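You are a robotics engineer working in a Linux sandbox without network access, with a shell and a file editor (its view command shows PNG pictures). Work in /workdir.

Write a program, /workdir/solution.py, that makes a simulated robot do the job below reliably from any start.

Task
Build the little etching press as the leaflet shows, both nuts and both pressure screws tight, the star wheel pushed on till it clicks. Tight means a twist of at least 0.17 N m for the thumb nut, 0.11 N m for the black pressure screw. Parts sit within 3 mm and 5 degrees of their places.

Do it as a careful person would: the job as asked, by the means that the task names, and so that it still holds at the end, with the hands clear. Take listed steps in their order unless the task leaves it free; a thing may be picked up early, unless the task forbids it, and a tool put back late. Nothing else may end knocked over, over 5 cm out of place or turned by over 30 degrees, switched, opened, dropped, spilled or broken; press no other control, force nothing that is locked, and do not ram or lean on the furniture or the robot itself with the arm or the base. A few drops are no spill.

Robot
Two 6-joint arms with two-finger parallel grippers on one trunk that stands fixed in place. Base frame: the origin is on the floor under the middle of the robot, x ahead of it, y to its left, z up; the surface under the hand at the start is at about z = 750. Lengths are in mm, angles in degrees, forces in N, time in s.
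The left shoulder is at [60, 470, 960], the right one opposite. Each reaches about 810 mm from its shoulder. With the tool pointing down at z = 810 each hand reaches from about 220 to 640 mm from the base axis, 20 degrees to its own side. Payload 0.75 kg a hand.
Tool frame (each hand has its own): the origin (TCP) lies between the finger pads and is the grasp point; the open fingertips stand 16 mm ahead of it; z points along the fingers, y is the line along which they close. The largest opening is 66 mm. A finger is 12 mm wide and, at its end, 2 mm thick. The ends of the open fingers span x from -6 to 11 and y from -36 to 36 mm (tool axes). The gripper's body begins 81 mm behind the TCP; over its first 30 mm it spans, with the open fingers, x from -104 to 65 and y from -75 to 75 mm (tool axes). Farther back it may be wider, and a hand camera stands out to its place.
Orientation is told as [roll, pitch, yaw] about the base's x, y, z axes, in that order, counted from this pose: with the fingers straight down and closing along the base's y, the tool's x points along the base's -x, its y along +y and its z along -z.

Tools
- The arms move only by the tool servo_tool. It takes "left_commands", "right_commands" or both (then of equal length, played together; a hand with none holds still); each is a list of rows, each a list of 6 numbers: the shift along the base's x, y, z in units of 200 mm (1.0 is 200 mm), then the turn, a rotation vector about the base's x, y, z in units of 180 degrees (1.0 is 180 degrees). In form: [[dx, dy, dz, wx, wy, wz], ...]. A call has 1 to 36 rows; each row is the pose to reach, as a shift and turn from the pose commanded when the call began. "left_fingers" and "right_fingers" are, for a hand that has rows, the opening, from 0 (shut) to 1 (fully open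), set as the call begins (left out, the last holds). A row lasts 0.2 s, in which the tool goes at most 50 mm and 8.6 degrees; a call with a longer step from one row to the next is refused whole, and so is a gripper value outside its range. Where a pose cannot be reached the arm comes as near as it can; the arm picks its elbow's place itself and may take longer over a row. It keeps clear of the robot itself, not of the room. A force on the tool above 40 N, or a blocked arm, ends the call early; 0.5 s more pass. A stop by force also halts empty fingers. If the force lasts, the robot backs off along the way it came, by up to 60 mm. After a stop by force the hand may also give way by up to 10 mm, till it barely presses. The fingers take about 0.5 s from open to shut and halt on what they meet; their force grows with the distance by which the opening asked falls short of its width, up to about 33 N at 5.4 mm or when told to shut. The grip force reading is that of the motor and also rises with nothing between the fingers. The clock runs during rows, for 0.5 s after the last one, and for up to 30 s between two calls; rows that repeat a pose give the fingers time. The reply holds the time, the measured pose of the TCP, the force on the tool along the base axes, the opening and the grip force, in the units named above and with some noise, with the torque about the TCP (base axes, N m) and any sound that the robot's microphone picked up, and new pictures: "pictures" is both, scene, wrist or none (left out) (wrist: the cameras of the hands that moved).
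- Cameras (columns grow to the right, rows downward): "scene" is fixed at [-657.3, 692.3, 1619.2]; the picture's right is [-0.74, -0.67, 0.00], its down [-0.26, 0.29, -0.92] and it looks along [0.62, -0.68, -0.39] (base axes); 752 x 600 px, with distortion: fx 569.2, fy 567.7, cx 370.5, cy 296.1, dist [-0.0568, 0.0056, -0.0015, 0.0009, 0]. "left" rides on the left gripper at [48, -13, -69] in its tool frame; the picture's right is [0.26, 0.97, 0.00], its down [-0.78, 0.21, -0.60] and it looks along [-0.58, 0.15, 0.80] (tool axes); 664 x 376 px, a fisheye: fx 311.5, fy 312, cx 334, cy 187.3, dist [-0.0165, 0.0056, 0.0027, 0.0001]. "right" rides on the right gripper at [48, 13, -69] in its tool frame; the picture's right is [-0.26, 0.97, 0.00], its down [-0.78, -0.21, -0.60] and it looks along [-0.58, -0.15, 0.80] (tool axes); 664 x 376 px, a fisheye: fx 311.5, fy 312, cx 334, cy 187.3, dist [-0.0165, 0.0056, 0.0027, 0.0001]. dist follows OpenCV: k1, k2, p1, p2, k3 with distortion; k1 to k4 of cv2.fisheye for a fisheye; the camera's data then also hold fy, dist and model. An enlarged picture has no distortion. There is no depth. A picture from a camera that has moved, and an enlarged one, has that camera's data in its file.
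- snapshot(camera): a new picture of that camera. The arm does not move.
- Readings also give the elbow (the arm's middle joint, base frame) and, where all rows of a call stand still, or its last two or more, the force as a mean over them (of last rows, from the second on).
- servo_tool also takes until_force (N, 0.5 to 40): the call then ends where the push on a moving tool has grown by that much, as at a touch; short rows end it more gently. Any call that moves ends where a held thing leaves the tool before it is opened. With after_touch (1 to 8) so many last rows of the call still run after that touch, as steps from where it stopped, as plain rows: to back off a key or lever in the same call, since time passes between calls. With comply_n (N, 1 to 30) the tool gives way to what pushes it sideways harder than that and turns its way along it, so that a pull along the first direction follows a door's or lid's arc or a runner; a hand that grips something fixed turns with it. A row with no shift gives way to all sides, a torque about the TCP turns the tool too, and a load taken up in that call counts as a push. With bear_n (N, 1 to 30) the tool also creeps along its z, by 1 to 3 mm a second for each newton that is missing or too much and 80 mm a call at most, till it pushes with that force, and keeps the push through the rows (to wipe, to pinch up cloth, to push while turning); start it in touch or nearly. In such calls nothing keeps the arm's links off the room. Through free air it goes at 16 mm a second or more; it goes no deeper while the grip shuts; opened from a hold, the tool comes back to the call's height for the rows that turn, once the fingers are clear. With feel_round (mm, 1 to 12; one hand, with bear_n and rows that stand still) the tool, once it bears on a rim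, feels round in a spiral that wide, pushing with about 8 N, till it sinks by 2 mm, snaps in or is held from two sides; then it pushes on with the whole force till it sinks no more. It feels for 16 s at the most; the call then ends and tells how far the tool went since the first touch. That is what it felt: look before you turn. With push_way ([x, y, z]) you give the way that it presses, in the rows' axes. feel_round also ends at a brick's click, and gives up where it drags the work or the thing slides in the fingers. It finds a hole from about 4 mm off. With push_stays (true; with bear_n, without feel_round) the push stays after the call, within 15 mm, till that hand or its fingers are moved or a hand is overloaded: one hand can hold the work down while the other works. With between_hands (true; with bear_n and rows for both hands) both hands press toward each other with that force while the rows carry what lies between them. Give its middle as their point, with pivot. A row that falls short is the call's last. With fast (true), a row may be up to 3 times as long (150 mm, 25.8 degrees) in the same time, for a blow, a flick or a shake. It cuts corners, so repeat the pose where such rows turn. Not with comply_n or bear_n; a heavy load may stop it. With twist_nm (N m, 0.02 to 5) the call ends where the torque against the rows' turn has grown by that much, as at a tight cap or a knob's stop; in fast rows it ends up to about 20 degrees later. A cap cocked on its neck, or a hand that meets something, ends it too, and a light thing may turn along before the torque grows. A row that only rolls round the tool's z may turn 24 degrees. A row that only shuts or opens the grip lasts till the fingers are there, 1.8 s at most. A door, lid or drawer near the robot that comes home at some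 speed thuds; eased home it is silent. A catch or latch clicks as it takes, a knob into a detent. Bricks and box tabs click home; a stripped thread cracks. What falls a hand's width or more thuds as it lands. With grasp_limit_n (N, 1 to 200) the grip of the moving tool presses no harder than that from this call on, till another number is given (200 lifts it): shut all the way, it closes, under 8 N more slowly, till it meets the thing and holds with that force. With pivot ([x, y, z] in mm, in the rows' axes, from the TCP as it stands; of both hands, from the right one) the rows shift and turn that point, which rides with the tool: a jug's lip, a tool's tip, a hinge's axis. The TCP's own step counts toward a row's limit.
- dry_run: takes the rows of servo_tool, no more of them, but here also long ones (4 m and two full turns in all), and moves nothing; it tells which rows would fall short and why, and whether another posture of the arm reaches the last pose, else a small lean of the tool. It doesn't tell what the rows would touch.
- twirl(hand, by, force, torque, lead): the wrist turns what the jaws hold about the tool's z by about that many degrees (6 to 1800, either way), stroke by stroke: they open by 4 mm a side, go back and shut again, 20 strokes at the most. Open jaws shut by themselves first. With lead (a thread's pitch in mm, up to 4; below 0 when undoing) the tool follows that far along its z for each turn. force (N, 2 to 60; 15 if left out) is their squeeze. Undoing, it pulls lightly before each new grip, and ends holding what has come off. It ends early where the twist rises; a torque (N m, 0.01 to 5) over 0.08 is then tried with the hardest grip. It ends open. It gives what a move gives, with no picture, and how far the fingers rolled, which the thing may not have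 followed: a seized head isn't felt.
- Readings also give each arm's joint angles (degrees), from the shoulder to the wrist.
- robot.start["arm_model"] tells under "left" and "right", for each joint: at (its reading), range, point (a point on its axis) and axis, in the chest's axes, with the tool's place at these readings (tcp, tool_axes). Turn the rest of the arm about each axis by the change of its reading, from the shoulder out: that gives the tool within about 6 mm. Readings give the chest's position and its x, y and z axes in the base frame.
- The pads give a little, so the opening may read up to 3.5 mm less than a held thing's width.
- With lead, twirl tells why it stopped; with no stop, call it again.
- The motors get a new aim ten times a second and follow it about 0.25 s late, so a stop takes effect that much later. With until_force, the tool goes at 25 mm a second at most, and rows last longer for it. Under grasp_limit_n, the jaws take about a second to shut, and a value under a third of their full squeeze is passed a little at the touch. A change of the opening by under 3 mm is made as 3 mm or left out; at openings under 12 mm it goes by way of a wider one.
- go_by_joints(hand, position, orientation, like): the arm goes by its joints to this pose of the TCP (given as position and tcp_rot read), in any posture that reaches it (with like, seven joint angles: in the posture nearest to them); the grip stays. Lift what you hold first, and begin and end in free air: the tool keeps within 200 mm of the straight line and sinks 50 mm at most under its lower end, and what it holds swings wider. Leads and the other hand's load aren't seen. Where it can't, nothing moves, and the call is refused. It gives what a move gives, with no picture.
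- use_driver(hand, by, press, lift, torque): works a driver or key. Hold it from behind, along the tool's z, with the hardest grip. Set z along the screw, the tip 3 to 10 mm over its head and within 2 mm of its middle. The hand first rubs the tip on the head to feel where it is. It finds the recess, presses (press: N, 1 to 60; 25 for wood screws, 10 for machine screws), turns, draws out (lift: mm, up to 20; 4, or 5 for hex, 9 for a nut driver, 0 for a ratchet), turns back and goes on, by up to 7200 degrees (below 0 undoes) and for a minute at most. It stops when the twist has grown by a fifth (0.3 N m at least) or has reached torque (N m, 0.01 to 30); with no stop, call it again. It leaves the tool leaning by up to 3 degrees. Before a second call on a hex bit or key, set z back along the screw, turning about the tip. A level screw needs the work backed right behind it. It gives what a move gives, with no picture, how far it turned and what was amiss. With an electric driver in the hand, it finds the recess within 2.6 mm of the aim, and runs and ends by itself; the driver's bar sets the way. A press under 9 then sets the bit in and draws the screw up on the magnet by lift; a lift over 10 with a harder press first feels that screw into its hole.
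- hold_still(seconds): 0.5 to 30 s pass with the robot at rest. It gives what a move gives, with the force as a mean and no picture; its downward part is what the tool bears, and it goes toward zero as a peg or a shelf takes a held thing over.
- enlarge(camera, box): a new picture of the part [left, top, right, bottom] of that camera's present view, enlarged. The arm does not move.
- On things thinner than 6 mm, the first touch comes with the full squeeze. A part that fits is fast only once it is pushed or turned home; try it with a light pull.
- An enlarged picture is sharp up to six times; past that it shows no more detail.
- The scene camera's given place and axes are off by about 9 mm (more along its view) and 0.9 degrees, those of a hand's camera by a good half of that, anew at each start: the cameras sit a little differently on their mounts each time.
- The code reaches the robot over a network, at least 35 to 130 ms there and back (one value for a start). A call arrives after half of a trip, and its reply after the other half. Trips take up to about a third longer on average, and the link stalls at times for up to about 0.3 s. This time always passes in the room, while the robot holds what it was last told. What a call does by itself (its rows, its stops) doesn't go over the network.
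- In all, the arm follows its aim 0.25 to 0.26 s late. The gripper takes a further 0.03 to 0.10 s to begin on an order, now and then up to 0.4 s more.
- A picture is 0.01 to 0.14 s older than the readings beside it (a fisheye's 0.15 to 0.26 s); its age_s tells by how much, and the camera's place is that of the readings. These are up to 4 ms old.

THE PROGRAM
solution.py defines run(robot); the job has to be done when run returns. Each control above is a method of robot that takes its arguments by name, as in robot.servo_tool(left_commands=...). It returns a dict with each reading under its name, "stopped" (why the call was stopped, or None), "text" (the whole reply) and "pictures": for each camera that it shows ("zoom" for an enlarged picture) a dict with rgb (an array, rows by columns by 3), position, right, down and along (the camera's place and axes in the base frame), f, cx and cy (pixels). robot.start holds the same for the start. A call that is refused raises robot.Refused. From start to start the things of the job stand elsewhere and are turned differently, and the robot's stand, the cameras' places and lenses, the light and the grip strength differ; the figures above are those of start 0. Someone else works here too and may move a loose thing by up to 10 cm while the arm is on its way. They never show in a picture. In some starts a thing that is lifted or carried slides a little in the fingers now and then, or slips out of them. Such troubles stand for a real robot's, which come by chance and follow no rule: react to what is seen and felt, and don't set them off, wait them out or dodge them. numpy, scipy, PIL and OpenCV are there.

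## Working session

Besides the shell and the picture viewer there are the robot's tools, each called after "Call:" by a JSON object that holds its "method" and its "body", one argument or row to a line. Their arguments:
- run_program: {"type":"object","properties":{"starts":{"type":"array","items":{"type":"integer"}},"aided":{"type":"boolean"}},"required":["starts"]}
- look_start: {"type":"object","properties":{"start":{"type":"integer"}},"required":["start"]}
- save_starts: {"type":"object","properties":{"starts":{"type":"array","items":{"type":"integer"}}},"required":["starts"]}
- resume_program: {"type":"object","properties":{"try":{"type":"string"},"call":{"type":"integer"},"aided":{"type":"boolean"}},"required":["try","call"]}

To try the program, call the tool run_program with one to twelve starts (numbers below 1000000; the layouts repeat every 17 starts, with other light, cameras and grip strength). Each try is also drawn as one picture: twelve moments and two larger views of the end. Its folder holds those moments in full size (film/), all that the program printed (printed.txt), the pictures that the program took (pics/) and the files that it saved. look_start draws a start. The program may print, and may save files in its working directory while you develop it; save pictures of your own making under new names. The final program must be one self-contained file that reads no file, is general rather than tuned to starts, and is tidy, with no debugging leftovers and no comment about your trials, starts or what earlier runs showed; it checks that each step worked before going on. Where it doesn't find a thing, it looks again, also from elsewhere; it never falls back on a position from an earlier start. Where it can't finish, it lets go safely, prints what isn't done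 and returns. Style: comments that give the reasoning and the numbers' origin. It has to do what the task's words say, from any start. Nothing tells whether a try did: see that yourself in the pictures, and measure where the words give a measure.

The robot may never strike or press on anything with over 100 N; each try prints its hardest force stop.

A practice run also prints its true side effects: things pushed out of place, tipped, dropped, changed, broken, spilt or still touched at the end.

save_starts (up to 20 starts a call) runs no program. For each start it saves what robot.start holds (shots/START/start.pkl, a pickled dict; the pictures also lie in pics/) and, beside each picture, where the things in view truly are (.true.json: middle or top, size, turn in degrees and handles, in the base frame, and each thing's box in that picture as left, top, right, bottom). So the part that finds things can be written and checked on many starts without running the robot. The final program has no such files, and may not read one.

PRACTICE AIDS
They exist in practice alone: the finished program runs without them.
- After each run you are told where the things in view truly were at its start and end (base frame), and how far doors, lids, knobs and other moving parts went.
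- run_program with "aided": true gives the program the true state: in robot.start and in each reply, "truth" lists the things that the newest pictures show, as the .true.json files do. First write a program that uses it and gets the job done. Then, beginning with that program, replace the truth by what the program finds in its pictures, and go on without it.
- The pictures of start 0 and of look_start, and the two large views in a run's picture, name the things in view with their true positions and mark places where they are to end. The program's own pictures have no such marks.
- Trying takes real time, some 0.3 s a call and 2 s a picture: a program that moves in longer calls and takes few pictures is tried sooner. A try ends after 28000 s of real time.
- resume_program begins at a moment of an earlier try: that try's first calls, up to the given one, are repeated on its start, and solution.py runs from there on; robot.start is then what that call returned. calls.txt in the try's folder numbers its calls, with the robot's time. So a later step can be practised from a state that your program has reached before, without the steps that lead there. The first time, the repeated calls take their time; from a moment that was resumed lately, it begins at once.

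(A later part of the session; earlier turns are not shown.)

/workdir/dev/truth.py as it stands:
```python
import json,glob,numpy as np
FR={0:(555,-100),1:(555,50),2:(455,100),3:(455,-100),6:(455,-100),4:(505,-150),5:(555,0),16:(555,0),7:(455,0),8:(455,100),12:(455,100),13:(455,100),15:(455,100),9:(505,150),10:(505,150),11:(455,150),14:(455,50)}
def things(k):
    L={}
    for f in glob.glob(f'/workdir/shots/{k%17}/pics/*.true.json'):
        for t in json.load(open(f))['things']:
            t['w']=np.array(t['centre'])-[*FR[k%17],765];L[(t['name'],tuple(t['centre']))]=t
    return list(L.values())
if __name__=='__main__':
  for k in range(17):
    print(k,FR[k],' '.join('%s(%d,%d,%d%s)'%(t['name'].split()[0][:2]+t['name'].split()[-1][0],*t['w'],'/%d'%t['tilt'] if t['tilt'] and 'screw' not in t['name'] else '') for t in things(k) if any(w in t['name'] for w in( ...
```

```bash
cd /workdir; cat runs/032_start5/notes.txt; wc -l src/*.py dev/*.py
```

```text
1|   track [0.26, 0.35] 98 [-2.41 -2.76 -0.06  0.    0.01 -3.3 ] TRUE [ 4 -2 60] yaw -92.0 tilt 0
1|      pic 1
1|   track [0.41, 0.74, 0.39, 0.74, 0.34, 0.37, 0.38, 0.36] 688 [ 4.39 -2.71 -0.15  0.04  0.03 -2.19] TRUE [ 4 -2 60] yaw -92.0 tilt 0
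1|      pic 2
2| plan star wheel [  76.84 -333.2    11.6 ] take [ inf 0.01] finish [0.14 0.25] direct [ inf 1.49] best [ inf 1.49]
2| take right star wheel lean 29.75 t 1805.7
2|   locate star wheel [0.4, 0.8] 0.65 461 moved [ 1.07  2.11  0.54 -0.   -0.13 -0.07] at [  77.78 -331.05   12.14] TRUE [  78 -331   13] yaw -178.0 tilt 0
2|      pic 3
2|   near 20 [-2.5   0.41 -1.09  0.3  -0.28 -0.31]
2|   locate star wheel [0.79, 0.79] 0.65 417 moved [ 0.26  0.13 -0.2   0.04  0.05  0.05] at [  78.05 -330.92   11.94] TRUE [  78 -331   13] yaw -178.0 tilt 0
2|      pic 4
2|   near 7 [-0.42  0.72 -0.42 -0.23 -0.11 -0.12]
2|   at [-0.95 -0.02 -0.4   0.1   0.19 -0.21]
2|   shut 19.6 21.0 33.2 [-1.12 -0.37 -0.31  0.15  0.18 -0.12]
2|   inspect star wheel 2 0.85 297 slid [ 0.31  0.04 -0.71 -0.12 -0.01  0.09] w 19.6 at [  76.19 -330.35   33.2 ] TRUE [  77 -330   35] yaw -178.0 tilt 1
2|      pic 5
2| put [1.0] True [-43.58  -0.87  70.3 ] lean 60.19
2|   inspect star wheel 2 0.79 296 slid [-0.04 -0.06  0.02  0.08 -0.25  0.07] w 19.6 at [-96.81   3.68  72.55] TRUE [-96   3  72] yaw -92.0 tilt 90
2|      pic 6
2|   track [0.81, 0.81] 409 [ 3.55 -1.76 -0.03  0.    0.   -2.22] TRUE none
2|      pic 7
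2| out 29 0 0 [-75.79  -1.14  71.2 ] [-3.8 -5.   1.9] []
2| out 26 0 0 [-73.9   -0.79  70.22] [-3.3 -6.1  1.5] []
2| out 23.5 0 0 [-71.92   0.63  70.43] [-3.8 -7.3  1.7] []
2| out 16 0 0 [-65.12  -0.1   70.53] [-4.1 -7.4  1.3] []
2| out 12 0 0 [-62.87  -0.03  70.08] [-6.3 -9.7  2.6] []
2| out 9 -3 0 [-62.39  -0.07  69.66] [ 0.2  4.7 -2.2] []
2| out 9 -6 0 [-62.42  -0.4   68.91] [ 1.6  8.3 -2.3] []
2| out 6 -6 0 [-62.1   -0.14  69.26] [-5.5 -4.2 -1.2] []
2| out 6 -9 0 [-59.01  -1.99  69.62] [ 3.8 10.1 -2.5] []
2| out 3 -9 0 [-57.27  -1.86  70.34] [-3.7 -6.2  1.3] []
2| out 3 -12 2 [-57.84  -2.25  70.06] [ 5.4 13.  -4.7] []
2| out 12 -3 0 [-60.25  -2.26  70.74] [-2.6 -6.7  1.9] []
2|   inspect star wheel 2 0.77 296 slid [ 0.03  0.14 -0.14  0.17 -0.07 -0.16] w 19.6 at [-74.95   0.03  70.6 ] TRUE [-74   0  70] yaw -92.0 tilt 90
2|      pic 8
2| ODD {'the right tool went since the first touch': [1.0, -3.2, -4.3]}
2| {'bear_n': 12, 'feel_round': 3} [-48.61  -0.05  65.36] [-7.3  9.7  3. ] ['the right tool went since the first touch: [1.0, -3.2, -4.3]']
3|   inspect star wheel 2 0.79 327 slid [-0.98 -0.37 -0.09 -1.38  4.8   1.11] w 19.7 at [-63.6    0.25  66.06] TRUE [-63  -1  66] yaw -92.0 tilt 94
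3|      pic 9
3| TRUE [  5  -3 108] yaw -92.0 tilt 0
3| {'bear_n': 16, 'comply_n': 2} [-46.2   -0.54  67.13] [-20.7  -2.5   4.3] []
3|   inspect star wheel 2 0.79 319 slid [-0.33 -0.07 -0.09  0.08  0.8   0.1 ] w 19.7 at [-60.8    0.54  65.85] TRUE [-61  -1  66] yaw -92.0 tilt 95
3|      pic 10
3| TRUE [  5  -3 108] yaw -92.0 tilt 0
3| ODD {'heard': 'snap'}
3| {'bear_n': 22, 'comply_n': 2} [-46.79  -0.31  67.67] [-5.9 -6.6  3.5] ['heard: snap', 'stops so far: 1', 'stopped in row 15 (right hand): the arm was blocked; the commanded pose is now the measured one']
3|   inspect star wheel 2 0.78 318 slid [-0.15 -0.21 -0.26 -1.01  0.64  0.23] w 20.0 at [-61.32   0.8   66.47] TRUE [-61   0  67] yaw -93.0 tilt 95
3|      pic 11
3| TRUE [  6  -3 108] yaw -92.0 tilt 0
3| {'bear_n': 30, 'comply_n': 2} [-46.8   -0.49  67.86] [-4.  -5.2  3.8] ['stops so far: 2, the hardest at 40 N', 'stopped in row 5 (right hand): the force on the tool passed its limit at 40 N (the readings are from after the stop); the commanded pose is now the measured one']
3|   inspect star wheel 2 0.77 326 slid [-0.07  0.02 -0.12  0.03  0.5   0.15] w 20.0 at [-61.3    1.1   66.61] TRUE [-61   1  67] yaw -94.0 tilt 94
3|      pic 12
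3| TRUE [  6  -3 108] yaw -92.0 tilt 0
3|   locate star wheel [0.53, 0.81] 0.69 376 moved [-1.27 -1.49  0.7   4.18 -0.97 -0.52] at [-62.2    1.08  69.76] TRUE [-62   1  70] yaw -92.0 tilt 90
3|      pic 13
    11 src/05_dev.py
   183 src/10_geometry.py
   196 src/20_pictures.py
   208 src/30_models.py
   243 src/40_arm.py
   233 src/50_site.py
   239 src/60_search.py
   131 src/70_plan.py
   255 src/80_handling.py
    77 src/85_threads.py
    61 src/90_job.py
     8 dev/build.py
    17 dev/c1.py
    15 dev/c2.py
   171 dev/core.py
    41 dev/devaid.py
    27 dev/dl.py
    39 dev/dv.py
     4 dev/ed.py
    47 dev/ex.py
    28 dev/f1.py
    12 dev/f2.py
    17 dev/g1.py
    52 dev/g2.py
    24 dev/g3.py
    16 dev/k1.py
    22 dev/k2.py
    40 dev/k3.py
    19 dev/kin.py
    21 dev/kin0.py
     4 dev/km.py
  1837 dev/lib.py
    13 dev/lint.py
    14 dev/mos.py
    58 dev/p1.py
    31 dev/p2.py
    19 dev/p3.py
    38 dev/p4.py
    15 dev/pl1.py
     9 dev/pl2.py
     9 dev/pl3.py
    21 dev/pl4.py
    32 dev/pl5.py
     6 dev/pl6.py
     7 dev/pl7.py
    16 dev/plot.py
    39 dev/q1.py
    16 dev/s1.py
    24 dev/s2.py
    24 dev/s2b.py
    29 dev/s3.py
    34 dev/s4.py
    23 dev/t1.py
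    23 dev/t2.py
    11 dev/truth.py
    20 dev/v1.py
    27 dev/x_cal.py
    35 dev/x_fine.py
    12 dev/x_job.py
    19 dev/x_noise.py
    29 dev/x_nut.py
    17 dev/x_play.py
    24 dev/x_star.py
    19 dev/x_survey.py
  5011 total
```

```bash
cd /workdir; cat dev/x_star.py; cat dev/x_job.py; cat dev/devaid.py; cat dev/build.py
```

```text
def run(robot):
    import sys;sys.path.insert(0,'/workdir/dev');import devaid
    b=devaid.load(globals(),robot,'/workdir/runs/029_start5/q0.pkl')
    b.track_frame(b.arms[1],True);log=[]
    def fin(bench,arm,plan):
        part=arm.held;n=arm.name
        places,goal,entry=line_up(bench,arm,plan)
        def st(tag):
            r=arm.reply;log.append((arm.q,inverse(inv(arm.shoulder)@arm.aim),r[n+'_wrist_force'],r[n+'_wrist_torque']));pickle.dump(log,open('log.pkl','wb'))
            odd=[l for l in r['text'].split('\n') if l.split(':')[0].split('_')[0] not in('t','left','right','chest position','chest axes') and 'joints allow' not in l]
            note(tag,(inv(bench.frame)@arm.tool()@part.grip)[:3,3],np.array(r[n+'_wrist_force']),odd)
        def go(out,dy=0,dz=0,learn=0): arm.glide(pose(out*places.way+dy*Y+dz*Z)@goal@inv(part.grip),4,learn=learn);st('out %g %g %g'%(out,dy,dz))
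        for out in (29,26,23.5): go(out,learn=.5)
        go(16);go(12);go(9,-3);go(9,-6);go(6,-6);go(6,-9);go(3,-9);go(3,-12,2);go(12,-3);inspect(bench,arm)
        way=(arm.told@inv(arm.tool()))[:3,:3]@-places.way
        for o in (dict(bear_n=12,feel_round=3),dict(bear_n=16,comply_n=2),dict(bear_n=22,comply_n=2),dict(bear_n=30,comply_n=2)):
            try:
                arm.read(arm.robot.servo_tool(**{n+'_commands':[[0]*6]*(3 if 'feel_round' in o else 20)},push_way=way.tolist(),**o))
            except robot.Refused as e: note('refused',e);continue
            st(str(o));arm.forget_aim();inspect(bench,arm);note(truth(arm,CROSSHEAD,pose(105*Z)))
            if 'click' in arm.reply['text']: break
        let_go(arm,part.width);locate(bench,arm,part,4)
        return True
    install(b,STAR,[seat(-48,0,70.3,20,turn(Y,-90),way=-X)],finish=fin)
def run(robot):
    import sys;sys.path.insert(0,'/workdir/dev');import devaid
    b=Bench(devaid.Proxy(robot))
    b.get_bearings();b.survey();note('SAVED',devaid.save(b,'s0'))
    for p in b.parts: note(p.kind.name,p.middle(),p.fit.score)
    try:
        for n,(kind,seats) in enumerate(STEPS[:11]):
            part=install(b,kind,seats,[STEPS[4][1][0].home] if n==3 else [])
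            if kind is BED: centre_bed(b,part)
            note('SAVED',n+1,devaid.save(b,'s%d'%(n+1)))
    except Trouble as t: print('FAILED',t)
    for a in b.arms: park(a,b.site())
import os,pickle,numpy as np,cv2
from truth import FR
N=[0];LAST={}
def start(): return int(os.getcwd().split('start')[-1].split('_')[0])
class Proxy:
    def __init__(s,r): s.r=r;s.start=r.start;s.Refused=r.Refused;s.n=0
    def __getattr__(s,k):
        f=getattr(s.r,k)
        def g(**a):
            s.n+=1;o=f(**a)
            if o.get('pictures'): LAST['truth']=o.get('truth')
            return o
        return g
def truth(arm,kind,T):
    t=LAST.get('truth')
    if not t: return ''
    if isinstance(t,dict): t=t.get('things',t)
    m=T[:3,:3]@kind.shape.middle+T[:3,3];o=np.array([*FR[start()%17],765])
    c=[(np.linalg.norm(np.array(x['centre'])-o-m),i) for i,x in enumerate(t) if kind.name in x['name'] and 'centre' in x]
    if not c: return 'TRUE none'
    x=t[min(c)[1]];return 'TRUE %s yaw %s tilt %s'%((np.array(x['centre'])-o).astype(int),x.get('yaw'),x.get('tilt'))
def keep(G,p,shape,T,tag,blockers=()):
    k=460/p.rgb.shape[0];I=cv2.resize(p.rgb,None,fx=k,fy=k,interpolation=cv2.INTER_AREA)
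    for u in G['seen_edges'](shape,T,p,blockers)[1]: cv2.circle(I,tuple(np.round(((u+.5)*k-.5)*8).astype(int)),5,(0,255,255),-1,cv2.LINE_AA,3)
    N[0]+=1;cv2.imwrite('k%03d_%s.jpg'%(N[0],tag),I[:,:,::-1]);G['note']('     pic',N[0])
def save(b,name):
    G_KINDS=lambda: b.missing.__func__.__globals__['KINDS']
    r=b.arms[0].robot
    st=dict(n=r.n,frame=b.frame,arms=[{k:v for k,v in vars(a).items() if k not in('robot','reply','lens','held')} for a in b.arms],
        parts=[(p.kind.name,{k:v for k,v in vars(p).items() if k not in('kind','fit')},p.fit.score) for p in b.parts],
        stands=[([k.name for k in G_KINDS() if k.stand is s][0],T) for s,T in b.stands],start={k:v for k,v in r.start.items()},held=[b.parts.index(a.held) if a.held else None for a in b.arms])
    pickle.dump(st,open(name+'.pkl','wb'));return r.n
def load(G,robot,f):
    st=pickle.load(open(f,'rb'));r=Proxy(robot);now=r.start;r.start=st['start'];b=G['Bench'](r);r.n=st['n'];b.frame=st.get('frame',b.frame)
    class F: pass
    for n,v,s in st['parts']:
        p=G['Part']([k for k in G['KINDS'] if k.name==n][0],None,F());p.fit.score=s;vars(p).update(v);b.parts.append(p)
    for a,v,h in zip(b.arms,st['arms'],st['held']):
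        vars(a).update(v);a.reply=now;a.held=None if h is None else b.parts[h]
    b.stands=[([k.stand for k in G['KINDS'] if k.name==s[0]][0],s[1]) for s in st['stands'] if isinstance(s,tuple)]
    return b
import sys,glob,re
final='final' in sys.argv
src=''.join(open(f).read() for f in sorted(glob.glob('/workdir/src/[0-9]*.py')))
if final: src=''.join(l for l in src.splitlines(True) if '# DEV' not in l)
open('/workdir/dev/lib.py','w').write(src)
extra=[a for a in sys.argv[1:] if a.endswith('.py')]
if extra: src+='\n'+open(extra[0]).read()
if 'lib' not in sys.argv: open('/workdir/solution.py','w').write(src)
```

```bash
cd /workdir; cat src/05_dev.py src/10_geometry.py src/20_pictures.py
```

```text
import pickle, time, os  # DEV
def note(*a):  # DEV
    import numpy  # DEV
    with numpy.printoptions(precision=2, suppress=True, linewidth=200), open('notes.txt', 'a') as f:  # DEV
        print('%.0f|' % time.process_time(), *[round(float(x), 2) if isinstance(x, (float, numpy.floating)) else x for x in a], file=f)  # DEV
def truth(arm, kind, T):  # DEV
    import sys; sys.path.insert(0, '/workdir/dev'); import devaid  # DEV
    return devaid.truth(arm, kind, T)  # DEV
def keep(*a):  # DEV
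    import sys; sys.path.insert(0, '/workdir/dev'); import devaid  # DEV
    return devaid.keep(globals(), *a)  # DEV
import numpy as np
import cv2
from scipy.ndimage import gaussian_filter1d
from scipy.spatial import ConvexHull
from scipy.spatial.transform import Rotation

cv2.setNumThreads(1)

# ---------------------------------------------------------------------------------------------
# Poses are 4 x 4 matrices, in mm and degrees; most helpers also take stacks of them.
# ---------------------------------------------------------------------------------------------
X, Y, Z = np.eye(3)
SAME = np.eye(4)


def length(v):
    return np.linalg.norm(v, axis=-1)


def unit(v):
    v = np.asarray(v, float)
    return v / np.maximum(length(v), 1e-12)[..., None]


def pose(p=(0, 0, 0), R=np.eye(3)):
    p, R = np.asarray(p, float), np.asarray(R, float)
    T = np.zeros(np.broadcast_shapes(p.shape[:-1], R.shape[:-2]) + (4, 4))
    T[..., :3, :3], T[..., :3, 3], T[..., 3, 3] = R, p, 1
    return T


def turn(axis, degrees):
    K = np.cross(np.eye(3), unit(axis)[..., None, :])
    a = np.radians(degrees)[..., None, None]
    return pose(R=np.eye(3) + np.sin(a) * K + (1 - np.cos(a)) * K @ K)


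def inv(T):
    R = np.swapaxes(T[..., :3, :3], -1, -2)
    return pose(-(R @ T[..., :3, 3:])[..., 0], R)


def at(T, P):
    """The points P, given in the axes of T."""
    P = np.asarray(P, float)
    if P.ndim == 1:
        return T[..., :3, :3] @ P + T[..., :3, 3]
    return P @ np.swapaxes(T[..., :3, :3], -1, -2) + T[..., None, :3, 3]


def step(x):
    """The pose of six numbers: a shift and a rotation vector."""
    x = np.asarray(x, float)
    return pose(x[..., :3]) @ turn(x[..., 3:], length(x[..., 3:]))


def as_step(T):
    w = Rotation.from_matrix(T[..., :3, :3].reshape(-1, 3, 3)).as_rotvec(degrees=True)
    return np.concatenate([T[..., :3, 3], w.reshape(T.shape[:-2] + (3,))], -1)


def angle(a, b):
    return np.degrees(np.arccos(np.clip((unit(a) * unit(b)).sum(-1), -1, 1)))


def grid(xs, ys, zs):
    return [(x, y, z) for x in xs for y in ys for z in zs]


def between(a, b, pitch):
    """Points from a to b, both included, at most pitch apart."""
    a, b = np.asarray(a, float), np.asarray(b, float)
    return np.linspace(a, b, int(length(b - a) / pitch) + 2)


# ---------------------------------------------------------------------------------------------
# Solid models, built of convex pieces.
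# ---------------------------------------------------------------------------------------------
def loft(bottom, top):
    """The corners and edges of the solid between two outlines."""
    n = len(bottom)
    edges = [e for i in range(n) for e in ((i, (i + 1) % n), (n + i, n + (i + 1) % n), (i, n + i))]
    return np.vstack([bottom, top]).astype(float), edges


def prism(outline, axis, lo, hi):
    outline = np.array(outline, float)
    return loft(np.insert(outline, axis, lo, 1), np.insert(outline, axis, hi, 1))


def box(x0, x1, y0, y1, z0, z1):
    return prism([(x0, y0), (x1, y0), (x1, y1), (x0, y1)], 2, z0, z1)


def lathe(profile, T=SAME):
    """The cones of a turned part from its (z, radius) profile."""
    return [(T, *a, *b) for a, b in zip(profile, profile[1:]) if b[0] > a[0]]


def circle(centre, r, n, T=SAME):
    a = np.arange(n) * 2 * np.pi / n
    out = np.c_[np.cos(a), np.sin(a), 0 * a]
    return at(T, centre + r * out), np.cross(Z, out) @ T[:3, :3].T


class Shape:
    """A solid that can tell what it hides and which of its edges an eye sees."""
    SKEW = np.array([.36, .48, .8])     # any direction that no edge has

    def __init__(self, prisms=(), cones=(), balls=(), rings=(), lines=(), pitch=1.0):
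        self.cones, self.balls, self.pitch = cones, balls, pitch
        self.bodies = [V for V, _ in prisms]
        self.bodies += [np.vstack([circle(z0 * Z, r0, 16, T)[0], circle(z1 * Z, r1, 16, T)[0]])
                        for T, z0, r0, z1, r1 in cones]
        self.bodies += [np.vstack([circle(c + r * np.sin(a) * Z, r * np.cos(a), 8)[0]
                                   for a in (-1.2, -.45, .45, 1.2)]) for c, r in balls]
        self.corners = np.vstack(self.bodies)
        self.middle = (self.corners.min(0) + self.corners.max(0)) / 2
        self.radius = length(self.corners - self.middle).max()
        planes = [np.unique(ConvexHull(V).equations.round(6), axis=0) for V in self.bodies]
        self.planes = np.vstack(planes).astype(np.float32)
        self.first = np.cumsum([0] + [len(p) for p in planes[:-1]])

        pieces = [self.line(V[i], V[j]) for V, edges in prisms for i, j in edges]
        if pieces:
            # Where two pieces meet flush, half or all of a small ring round the seam is solid: no edge.
            P, D = map(np.vstack, zip(*pieces))
            u = unit(np.cross(D, self.SKEW))
            solid = sum(self.holds(P + .15 * (np.cos(a) * u + np.sin(a) * np.cross(D, u))).astype(int)
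                        for a in np.arange(24) * np.pi / 12 + .05)
            keep = (np.abs(solid - 12) > 1) & (solid < 23)
            pieces = [(P[keep], D[keep])]
        pieces += [self.line(*np.array(ends, float)) for ends in lines]
        rims = {(id(T), z, r): (z * Z, r, T) for T, z0, r0, z1, r1 in cones for z, r in ((z0, r0), (z1, r1))}
        for centre, r, T in list(rims.values()) + [(np.array(c, float), r, SAME) for c, r in rings]:
            pieces.append(circle(centre, r, max(int(2 * np.pi * r / pitch), 12), T))
        self.P, self.D = map(np.vstack, zip(*pieces))
        self.sketches = {}

    def line(self, a, b):
        n = max(int(round(length(b - a) / self.pitch)), 1)
        return a + np.outer((np.arange(n) + .5) / n, b - a), np.tile(unit(b - a), (n, 1))

    def holds(self, P, grow=0.):
        heights = P.astype(np.float32) @ self.planes[:, :3].T + self.planes[:, 3]
        return (np.maximum.reduceat(heights, self.first, axis=1) < grow).any(1)

    def hides(self, P, eye, grow=-.08):
        """Which lines of sight from the eye to the points P pass through the solid."""
        normals, offsets = self.planes[:, :3], self.planes[:, 3] - np.float32(grow)
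        s, e = P.astype(np.float32) @ normals.T + offsets, normals @ eye.astype(np.float32) + offsets
        with np.errstate(divide='ignore', invalid='ignore'):
            t = s / (s - e)
        enter = np.maximum.reduceat(np.where(s > 0, np.where(e > 0, 2, t), 0), self.first, axis=1)
        leave = np.minimum.reduceat(np.where((s <= 0) & (e > 0), t, 1), self.first, axis=1)
        return (enter < leave).any(1)

    def edges(self, eye):
        """Points and directions of the edges and outlines that the eye sees."""
        pieces = [(self.P, self.D)]
        for T, z0, r0, z1, r1 in self.cones:
            e = at(inv(T), eye)
            c = (r0 + (r1 - r0) / (z1 - z0) * (e[2] - z0)) / max(np.hypot(e[0], e[1]), 1e-6)
            if abs(c) < .98:
                for a in np.arctan2(e[1], e[0]) + np.arccos(c) * np.array([1, -1]):
                    out = np.array([np.cos(a), np.sin(a), 0])
                    pieces.append(self.line(*at(T, [r0 * out + z0 * Z, r1 * out + z1 * Z])))
        for c, r in self.balls:
            w, k = unit(eye - c), r / length(eye - c)
            u = unit(np.cross(w, self.SKEW))
            pieces.append(circle(r * k * Z, r * np.sqrt(1 - k * k), 24, pose(c, np.c_[u, np.cross(w, u), w])))
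        P, D = map(np.vstack, zip(*pieces))
        seen = ~self.hides(P, eye)
        return P[seen], D[seen]

    def sketch(self, eye):
        """Some 70 of those edge points, kept for directions about 12 degrees apart: for quick searches."""
        key = tuple(np.round(unit(eye - self.middle) * 5).astype(int))
        if key not in self.sketches:
            P, D = self.edges(self.middle + 250 * unit(np.array(key) + .1))
            pick = np.linspace(0, len(P) - 1, 70).astype(int)
            self.sketches[key] = P[pick], D[pick]
        return self.sketches[key]


# ---------------------------------------------------------------------------------------------
# Pictures, and fitting a model's edges to them.
# ---------------------------------------------------------------------------------------------
class Picture:
    """A hand camera's picture. Whoever takes it adds q (the joints) and camera (its pose)."""

    def __init__(self, data):
        self.rgb = np.asarray(data['rgb'])
        self.size = np.array(self.rgb.shape[1::-1])
        self.f = np.array([data['f'], data.get('fy', data['f'])])
        self.centre = np.array([data['cx'], data['cy']]) - .5       # pixel middles lie at halves
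        self.bend = np.r_[data['dist'][3::-1], 1] if data.get('model') == 'fisheye' else None
        U, _, Vt = np.linalg.svd(np.c_[data['right'], data['down'], data['along']])
        self.told = pose(data['position'], U @ Vt)
        self.q = self.camera = self.fingers = None
        self.cast, self.kept = np.ones(3), {}

    def project(self, P):
        """Pixels of points given in the camera's axes."""
        if self.bend is None:
            return self.centre + self.f * P[..., :2] / np.maximum(P[..., 2:], 1e-3)
        r = np.maximum(length(P[..., :2]), 1e-9)
        a = np.minimum(np.arctan2(r, P[..., 2]), 1.5)
        return self.centre + self.f * P[..., :2] * (a * np.polyval(self.bend, a * a) / r)[..., None]

    def rays(self, uv):
        m = (np.asarray(uv, float) - self.centre) / self.f
        if self.bend is None:
            return unit(np.concatenate([m, np.ones_like(m[..., :1])], -1))
        a = d = np.maximum(length(m), 1e-9)[..., None]
        for _ in range(6):
            a = d / np.polyval(self.bend, a * a)
        return np.concatenate([m / d * np.sin(a), np.cos(a)], -1)

    def pixels(self, P):
        return self.project(at(inv(self.camera), P))

    def on_plane(self, uv, z):
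        """Where the pixels' rays meet the level z."""
        eye, rays = self.camera[:3, 3], self.rays(uv) @ self.camera[:3, :3].T
        return eye + rays * ((z - eye[2]) / np.minimum(rays[..., 2], -.05))[..., None]

    def shows(self, uv, margin=4):
        """Which pixels lie in the picture and are not behind the hand's own fingers."""
        inside = (uv > margin).all(-1) & (uv < self.size - 1 - margin).all(-1)
        if self.fingers is None:
            return inside
        return inside & ~self.sample(self.fingers, uv)

    def sample(self, layer, uv):
        u, v = np.moveaxis(np.clip(uv + .5, 0, self.size - 1).astype(int), -1, 0)
        return layer[v, u]

    def blurred(self, scale):
        if scale not in self.kept:
            self.kept[scale] = cv2.GaussianBlur(self.rgb.astype(np.float32), (0, 0), .6 * scale)
        return self.kept[scale]

    def colour(self, name):
        """A mask of the pixels of that colour, with the camera's cast taken out. The table has hue 33
        at saturation 0.4, the bushes 30 at 0.45, brass 41 to 45 at 0.65."""
        if name not in self.kept:
            hue, saturation, value = cv2.split(cv2.cvtColor(self.blurred(1) / np.float32(255 * self.cast),
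                                                            cv2.COLOR_RGB2HSV))
            bright = np.percentile(value[::4, ::4], 80)
            lit = value > .12 * bright
            mask = {'green': lambda: (abs(hue - 150) < 40) & (saturation > .2) & lit,
                    'red': lambda: (abs(hue - 182) > 164) & (saturation > .45) & lit,
                    'brass': lambda: (abs(hue - 49) < 13) & (saturation > .5) & lit,
                    'wood': lambda: (abs(hue - 28) < 9) & (saturation > .33) & lit,
                    'black': lambda: (value < .45 * bright) & ((saturation < .3) | ~lit),
                    'pale': lambda: saturation < .3}[name]()
            self.kept[name] = mask if self.fingers is None else mask & ~self.fingers
        return self.kept[name]

    def edge_maps(self, scale):
        """For eight directions, how clear an edge of that direction lies within a pixel; the picture
        is shrunk by scale. Edges across the direction count against it, so that clutter scores low."""
        if ('edges', scale) not in self.kept:
            small = cv2.resize(self.rgb, None, fx=1 / scale, fy=1 / scale, interpolation=cv2.INTER_AREA)
            small = cv2.GaussianBlur(small.astype(np.float32), (0, 0), .6)
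            gx, gy = (cv2.Sobel(small, -1, *order, scale=1 / 8) for order in ((1, 0), (0, 1)))
            xx, yy, xy = (gx * gx).sum(2), (gy * gy).sum(2), (gx * gy).sum(2)
            contrast = (xx + yy) / (small.mean(2) + 25) ** 2
            strength = contrast / (contrast + .05 ** 2)
            twice = np.arctan2(2 * xy, xx - yy)
            if self.fingers is not None:
                strength *= cv2.resize(self.fingers.astype(np.uint8), small.shape[1::-1]) == 0
            maps = np.array([cv2.dilate(strength * np.maximum(np.cos(twice - k * np.pi / 4), 0) ** 3,
                                        np.ones((3, 3))) for k in range(8)])
            self.kept['edges', scale] = (maps - .3 * np.roll(maps, 4, 0)).astype(np.float16)
        return self.kept['edges', scale]

    def edges_across(self, uv, normal, reach):
        """Where the picture has edges along each normal within reach pixels, and how clear (0 to 1)."""
        scale = max(1, int(reach / 8))
        n = int(np.ceil(reach / scale)) + 3
        d, along = np.arange(-n, n + 1) * scale, normal[:, ::-1] * [1, -1]
        profile = 0
        for t in (-3, -1.5, 0, 1.5, 3):
            m = (uv[:, None] + t * scale ** .5 * along[:, None] + d[:, None] * normal[:, None]).astype(np.float32)
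            profile += cv2.remap(self.blurred(scale), m[..., 0], m[..., 1], cv2.INTER_LINEAR,
                                 borderMode=cv2.BORDER_REPLICATE) / 5
        slope = length(gaussian_filter1d(profile, .8, axis=1, order=1))
        a, b, c = slope[:, 2:-4], slope[:, 3:-3], slope[:, 4:-2]
        peak = (b > a) & (b >= c)
        where = d[3:-3] + scale * np.where(peak, .5 * (a - c) / np.minimum(a - 2 * b + c, -1e-9), 0)
        contrast = (b / (profile[:, 3:-3].mean(2) + 25)) ** 2
        return where, np.where(peak, contrast / (contrast + .03 ** 2), 0)


NUDGES = step(np.eye(6) * .01)


def seen_edges(shape, T, picture, blockers=()):
    """The model's edge points that the picture should show, their pixels and the edges' normals there."""
    Tc = inv(picture.camera) @ T
    P, D = shape.edges(inv(Tc)[:3, 3])
    uv = picture.project(at(Tc, P))
    along = picture.project(at(Tc, P + D)) - uv
    seen = picture.shows(uv) & (length(along) > .25 * picture.f[0] / length(at(Tc, P)))
    for other, place in blockers:
        if seen.any():
            seen[seen] = ~other.hides(at(inv(place) @ T, P[seen]), at(inv(place), picture.camera[:3, 3]))
    return P[seen], uv[seen], unit(along[seen])[:, ::-1] * [1, -1]


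class Fit:
    """The pose T near the given one at which the model's edges lie on those of the pictures.

    doubt holds the standard deviations of the expected pose (shift of its middle, turn), along `axes`.
    The search begins `span` mm to both sides of each edge and narrows to 3 pixels. score is the mean
    clearness of the edges found within about a pixel: over 0.5 for the right thing, about 0.3 for
    anything else. evidence also counts their length, to choose between models; weakest is the score
    of the side that shows least."""

    def __init__(self, shape, T, pictures, doubt, span, blockers=(), expected=None, axes=SAME):
        self.T, self.score, self.count, self.evidence, self.weakest = T, 0, 0, 0, 0
        expected = T if expected is None else expected
        R = (inv(axes) @ expected)[:3, :3]
        A = np.block([[R, R @ np.cross(np.eye(3), np.radians(shape.middle)).T], [0 * R, R]]) / np.c_[doubt]
        self.weight = prior = A.T @ A
        picture = pictures[-1]
        reach = min(span * picture.f[0] / length(at(T, shape.middle) - picture.camera[:3, 3]), 48)
        for reach in np.geomspace(max(reach, 4), 3, int(np.log(max(reach, 4) / 3) / .4) + 2):
            rows = []
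            for picture in pictures:
                P, uv, normal = seen_edges(shape, self.T, picture, blockers)
                if len(P):
                    moved = picture.project(at(inv(picture.camera) @ self.T @ NUDGES, P))
                    out = normal * np.sign(((uv - uv.mean(0)) * normal).sum(1))[:, None]
                    rows.append((((moved - uv) * normal).sum(2).T / .01, out, *picture.edges_across(uv, normal, reach)))
            if not rows:
                return
            J, out, where, clear = map(np.concatenate, zip(*rows))
            off, x, i = as_step(inv(expected) @ self.T), np.zeros(6), np.arange(len(J))
            for spread in reach * np.array([.7, .6, .5, .42, .35, .3, .3]):
                pull = clear * np.exp(-.5 * ((where - (J @ x)[:, None]) / spread) ** 2)
                best = pull.argmax(1)
                weighted = J.T * pull[i, best] / (2 * spread) ** 2
                self.weight = prior + weighted @ J
                x = np.linalg.solve(self.weight, weighted @ where[i, best] - prior @ off)
            self.T = self.T @ step(x)
        scores = (clear * np.exp(-.5 * ((where - (J @ x)[:, None]) / 1.2) ** 2)).max(1)
        self.score, self.count = scores.mean(), len(J)
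        self.evidence = (self.score - .3) * self.count * shape.pitch
        sides = circle(0, 1, 12)[0][:, :2] @ out.T > .87
        self.weakest = min((scores[side].mean() for side in sides if side.mean() > .06), default=0)


def slide(shape, poses, picture, within):
    """Slides the sketch of each pose over the picture by up to `within` mm. Gives the best scores and
    the poses, shifted on their level to where they score so, best first."""
    Tc = inv(picture.camera) @ poses
    middle = at(Tc, shape.middle)
    per_mm = picture.f[0] / np.median(length(middle))
    scale = max(1, int(round(shape.radius * per_mm / 24)))
    maps = picture.edge_maps(scale)
    P, D = map(np.array, zip(*[shape.sketch(eye) for eye in inv(Tc)[:, :3, 3]]))
    uv = picture.project(at(Tc, P))
    along = picture.project(at(Tc, P + D)) - uv
    direction = np.round(np.arctan2(-along[..., 0], along[..., 1]) * 8 / np.pi).astype(int) % 8
    n = int(within * per_mm / scale / 2) + 1
    shifts = 2 * (np.indices((2 * n + 1, 2 * n + 1)).reshape(2, -1).T - n)
    spots = np.round((uv + .5) / scale - .5).astype(np.int32)
    scores, best = [], []
    for k, (u, v) in zip(direction, np.swapaxes(spots, 1, 2)):
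        score = maps[k, np.clip(v + shifts[:, 1:], 0, maps.shape[1] - 1),
                     np.clip(u + shifts[:, :1], 0, maps.shape[2] - 1)].mean(1, dtype=np.float32)
        scores.append(score.max())
        best.append(shifts[score.argmax()])
    middles, order = at(poses, shape.middle), np.argsort(scores)[::-1]
    found = picture.on_plane(picture.project(middle) + scale * np.array(best), middles[:, 2])
    return np.array(scores)[order], (pose(found - middles) @ poses)[order]
```

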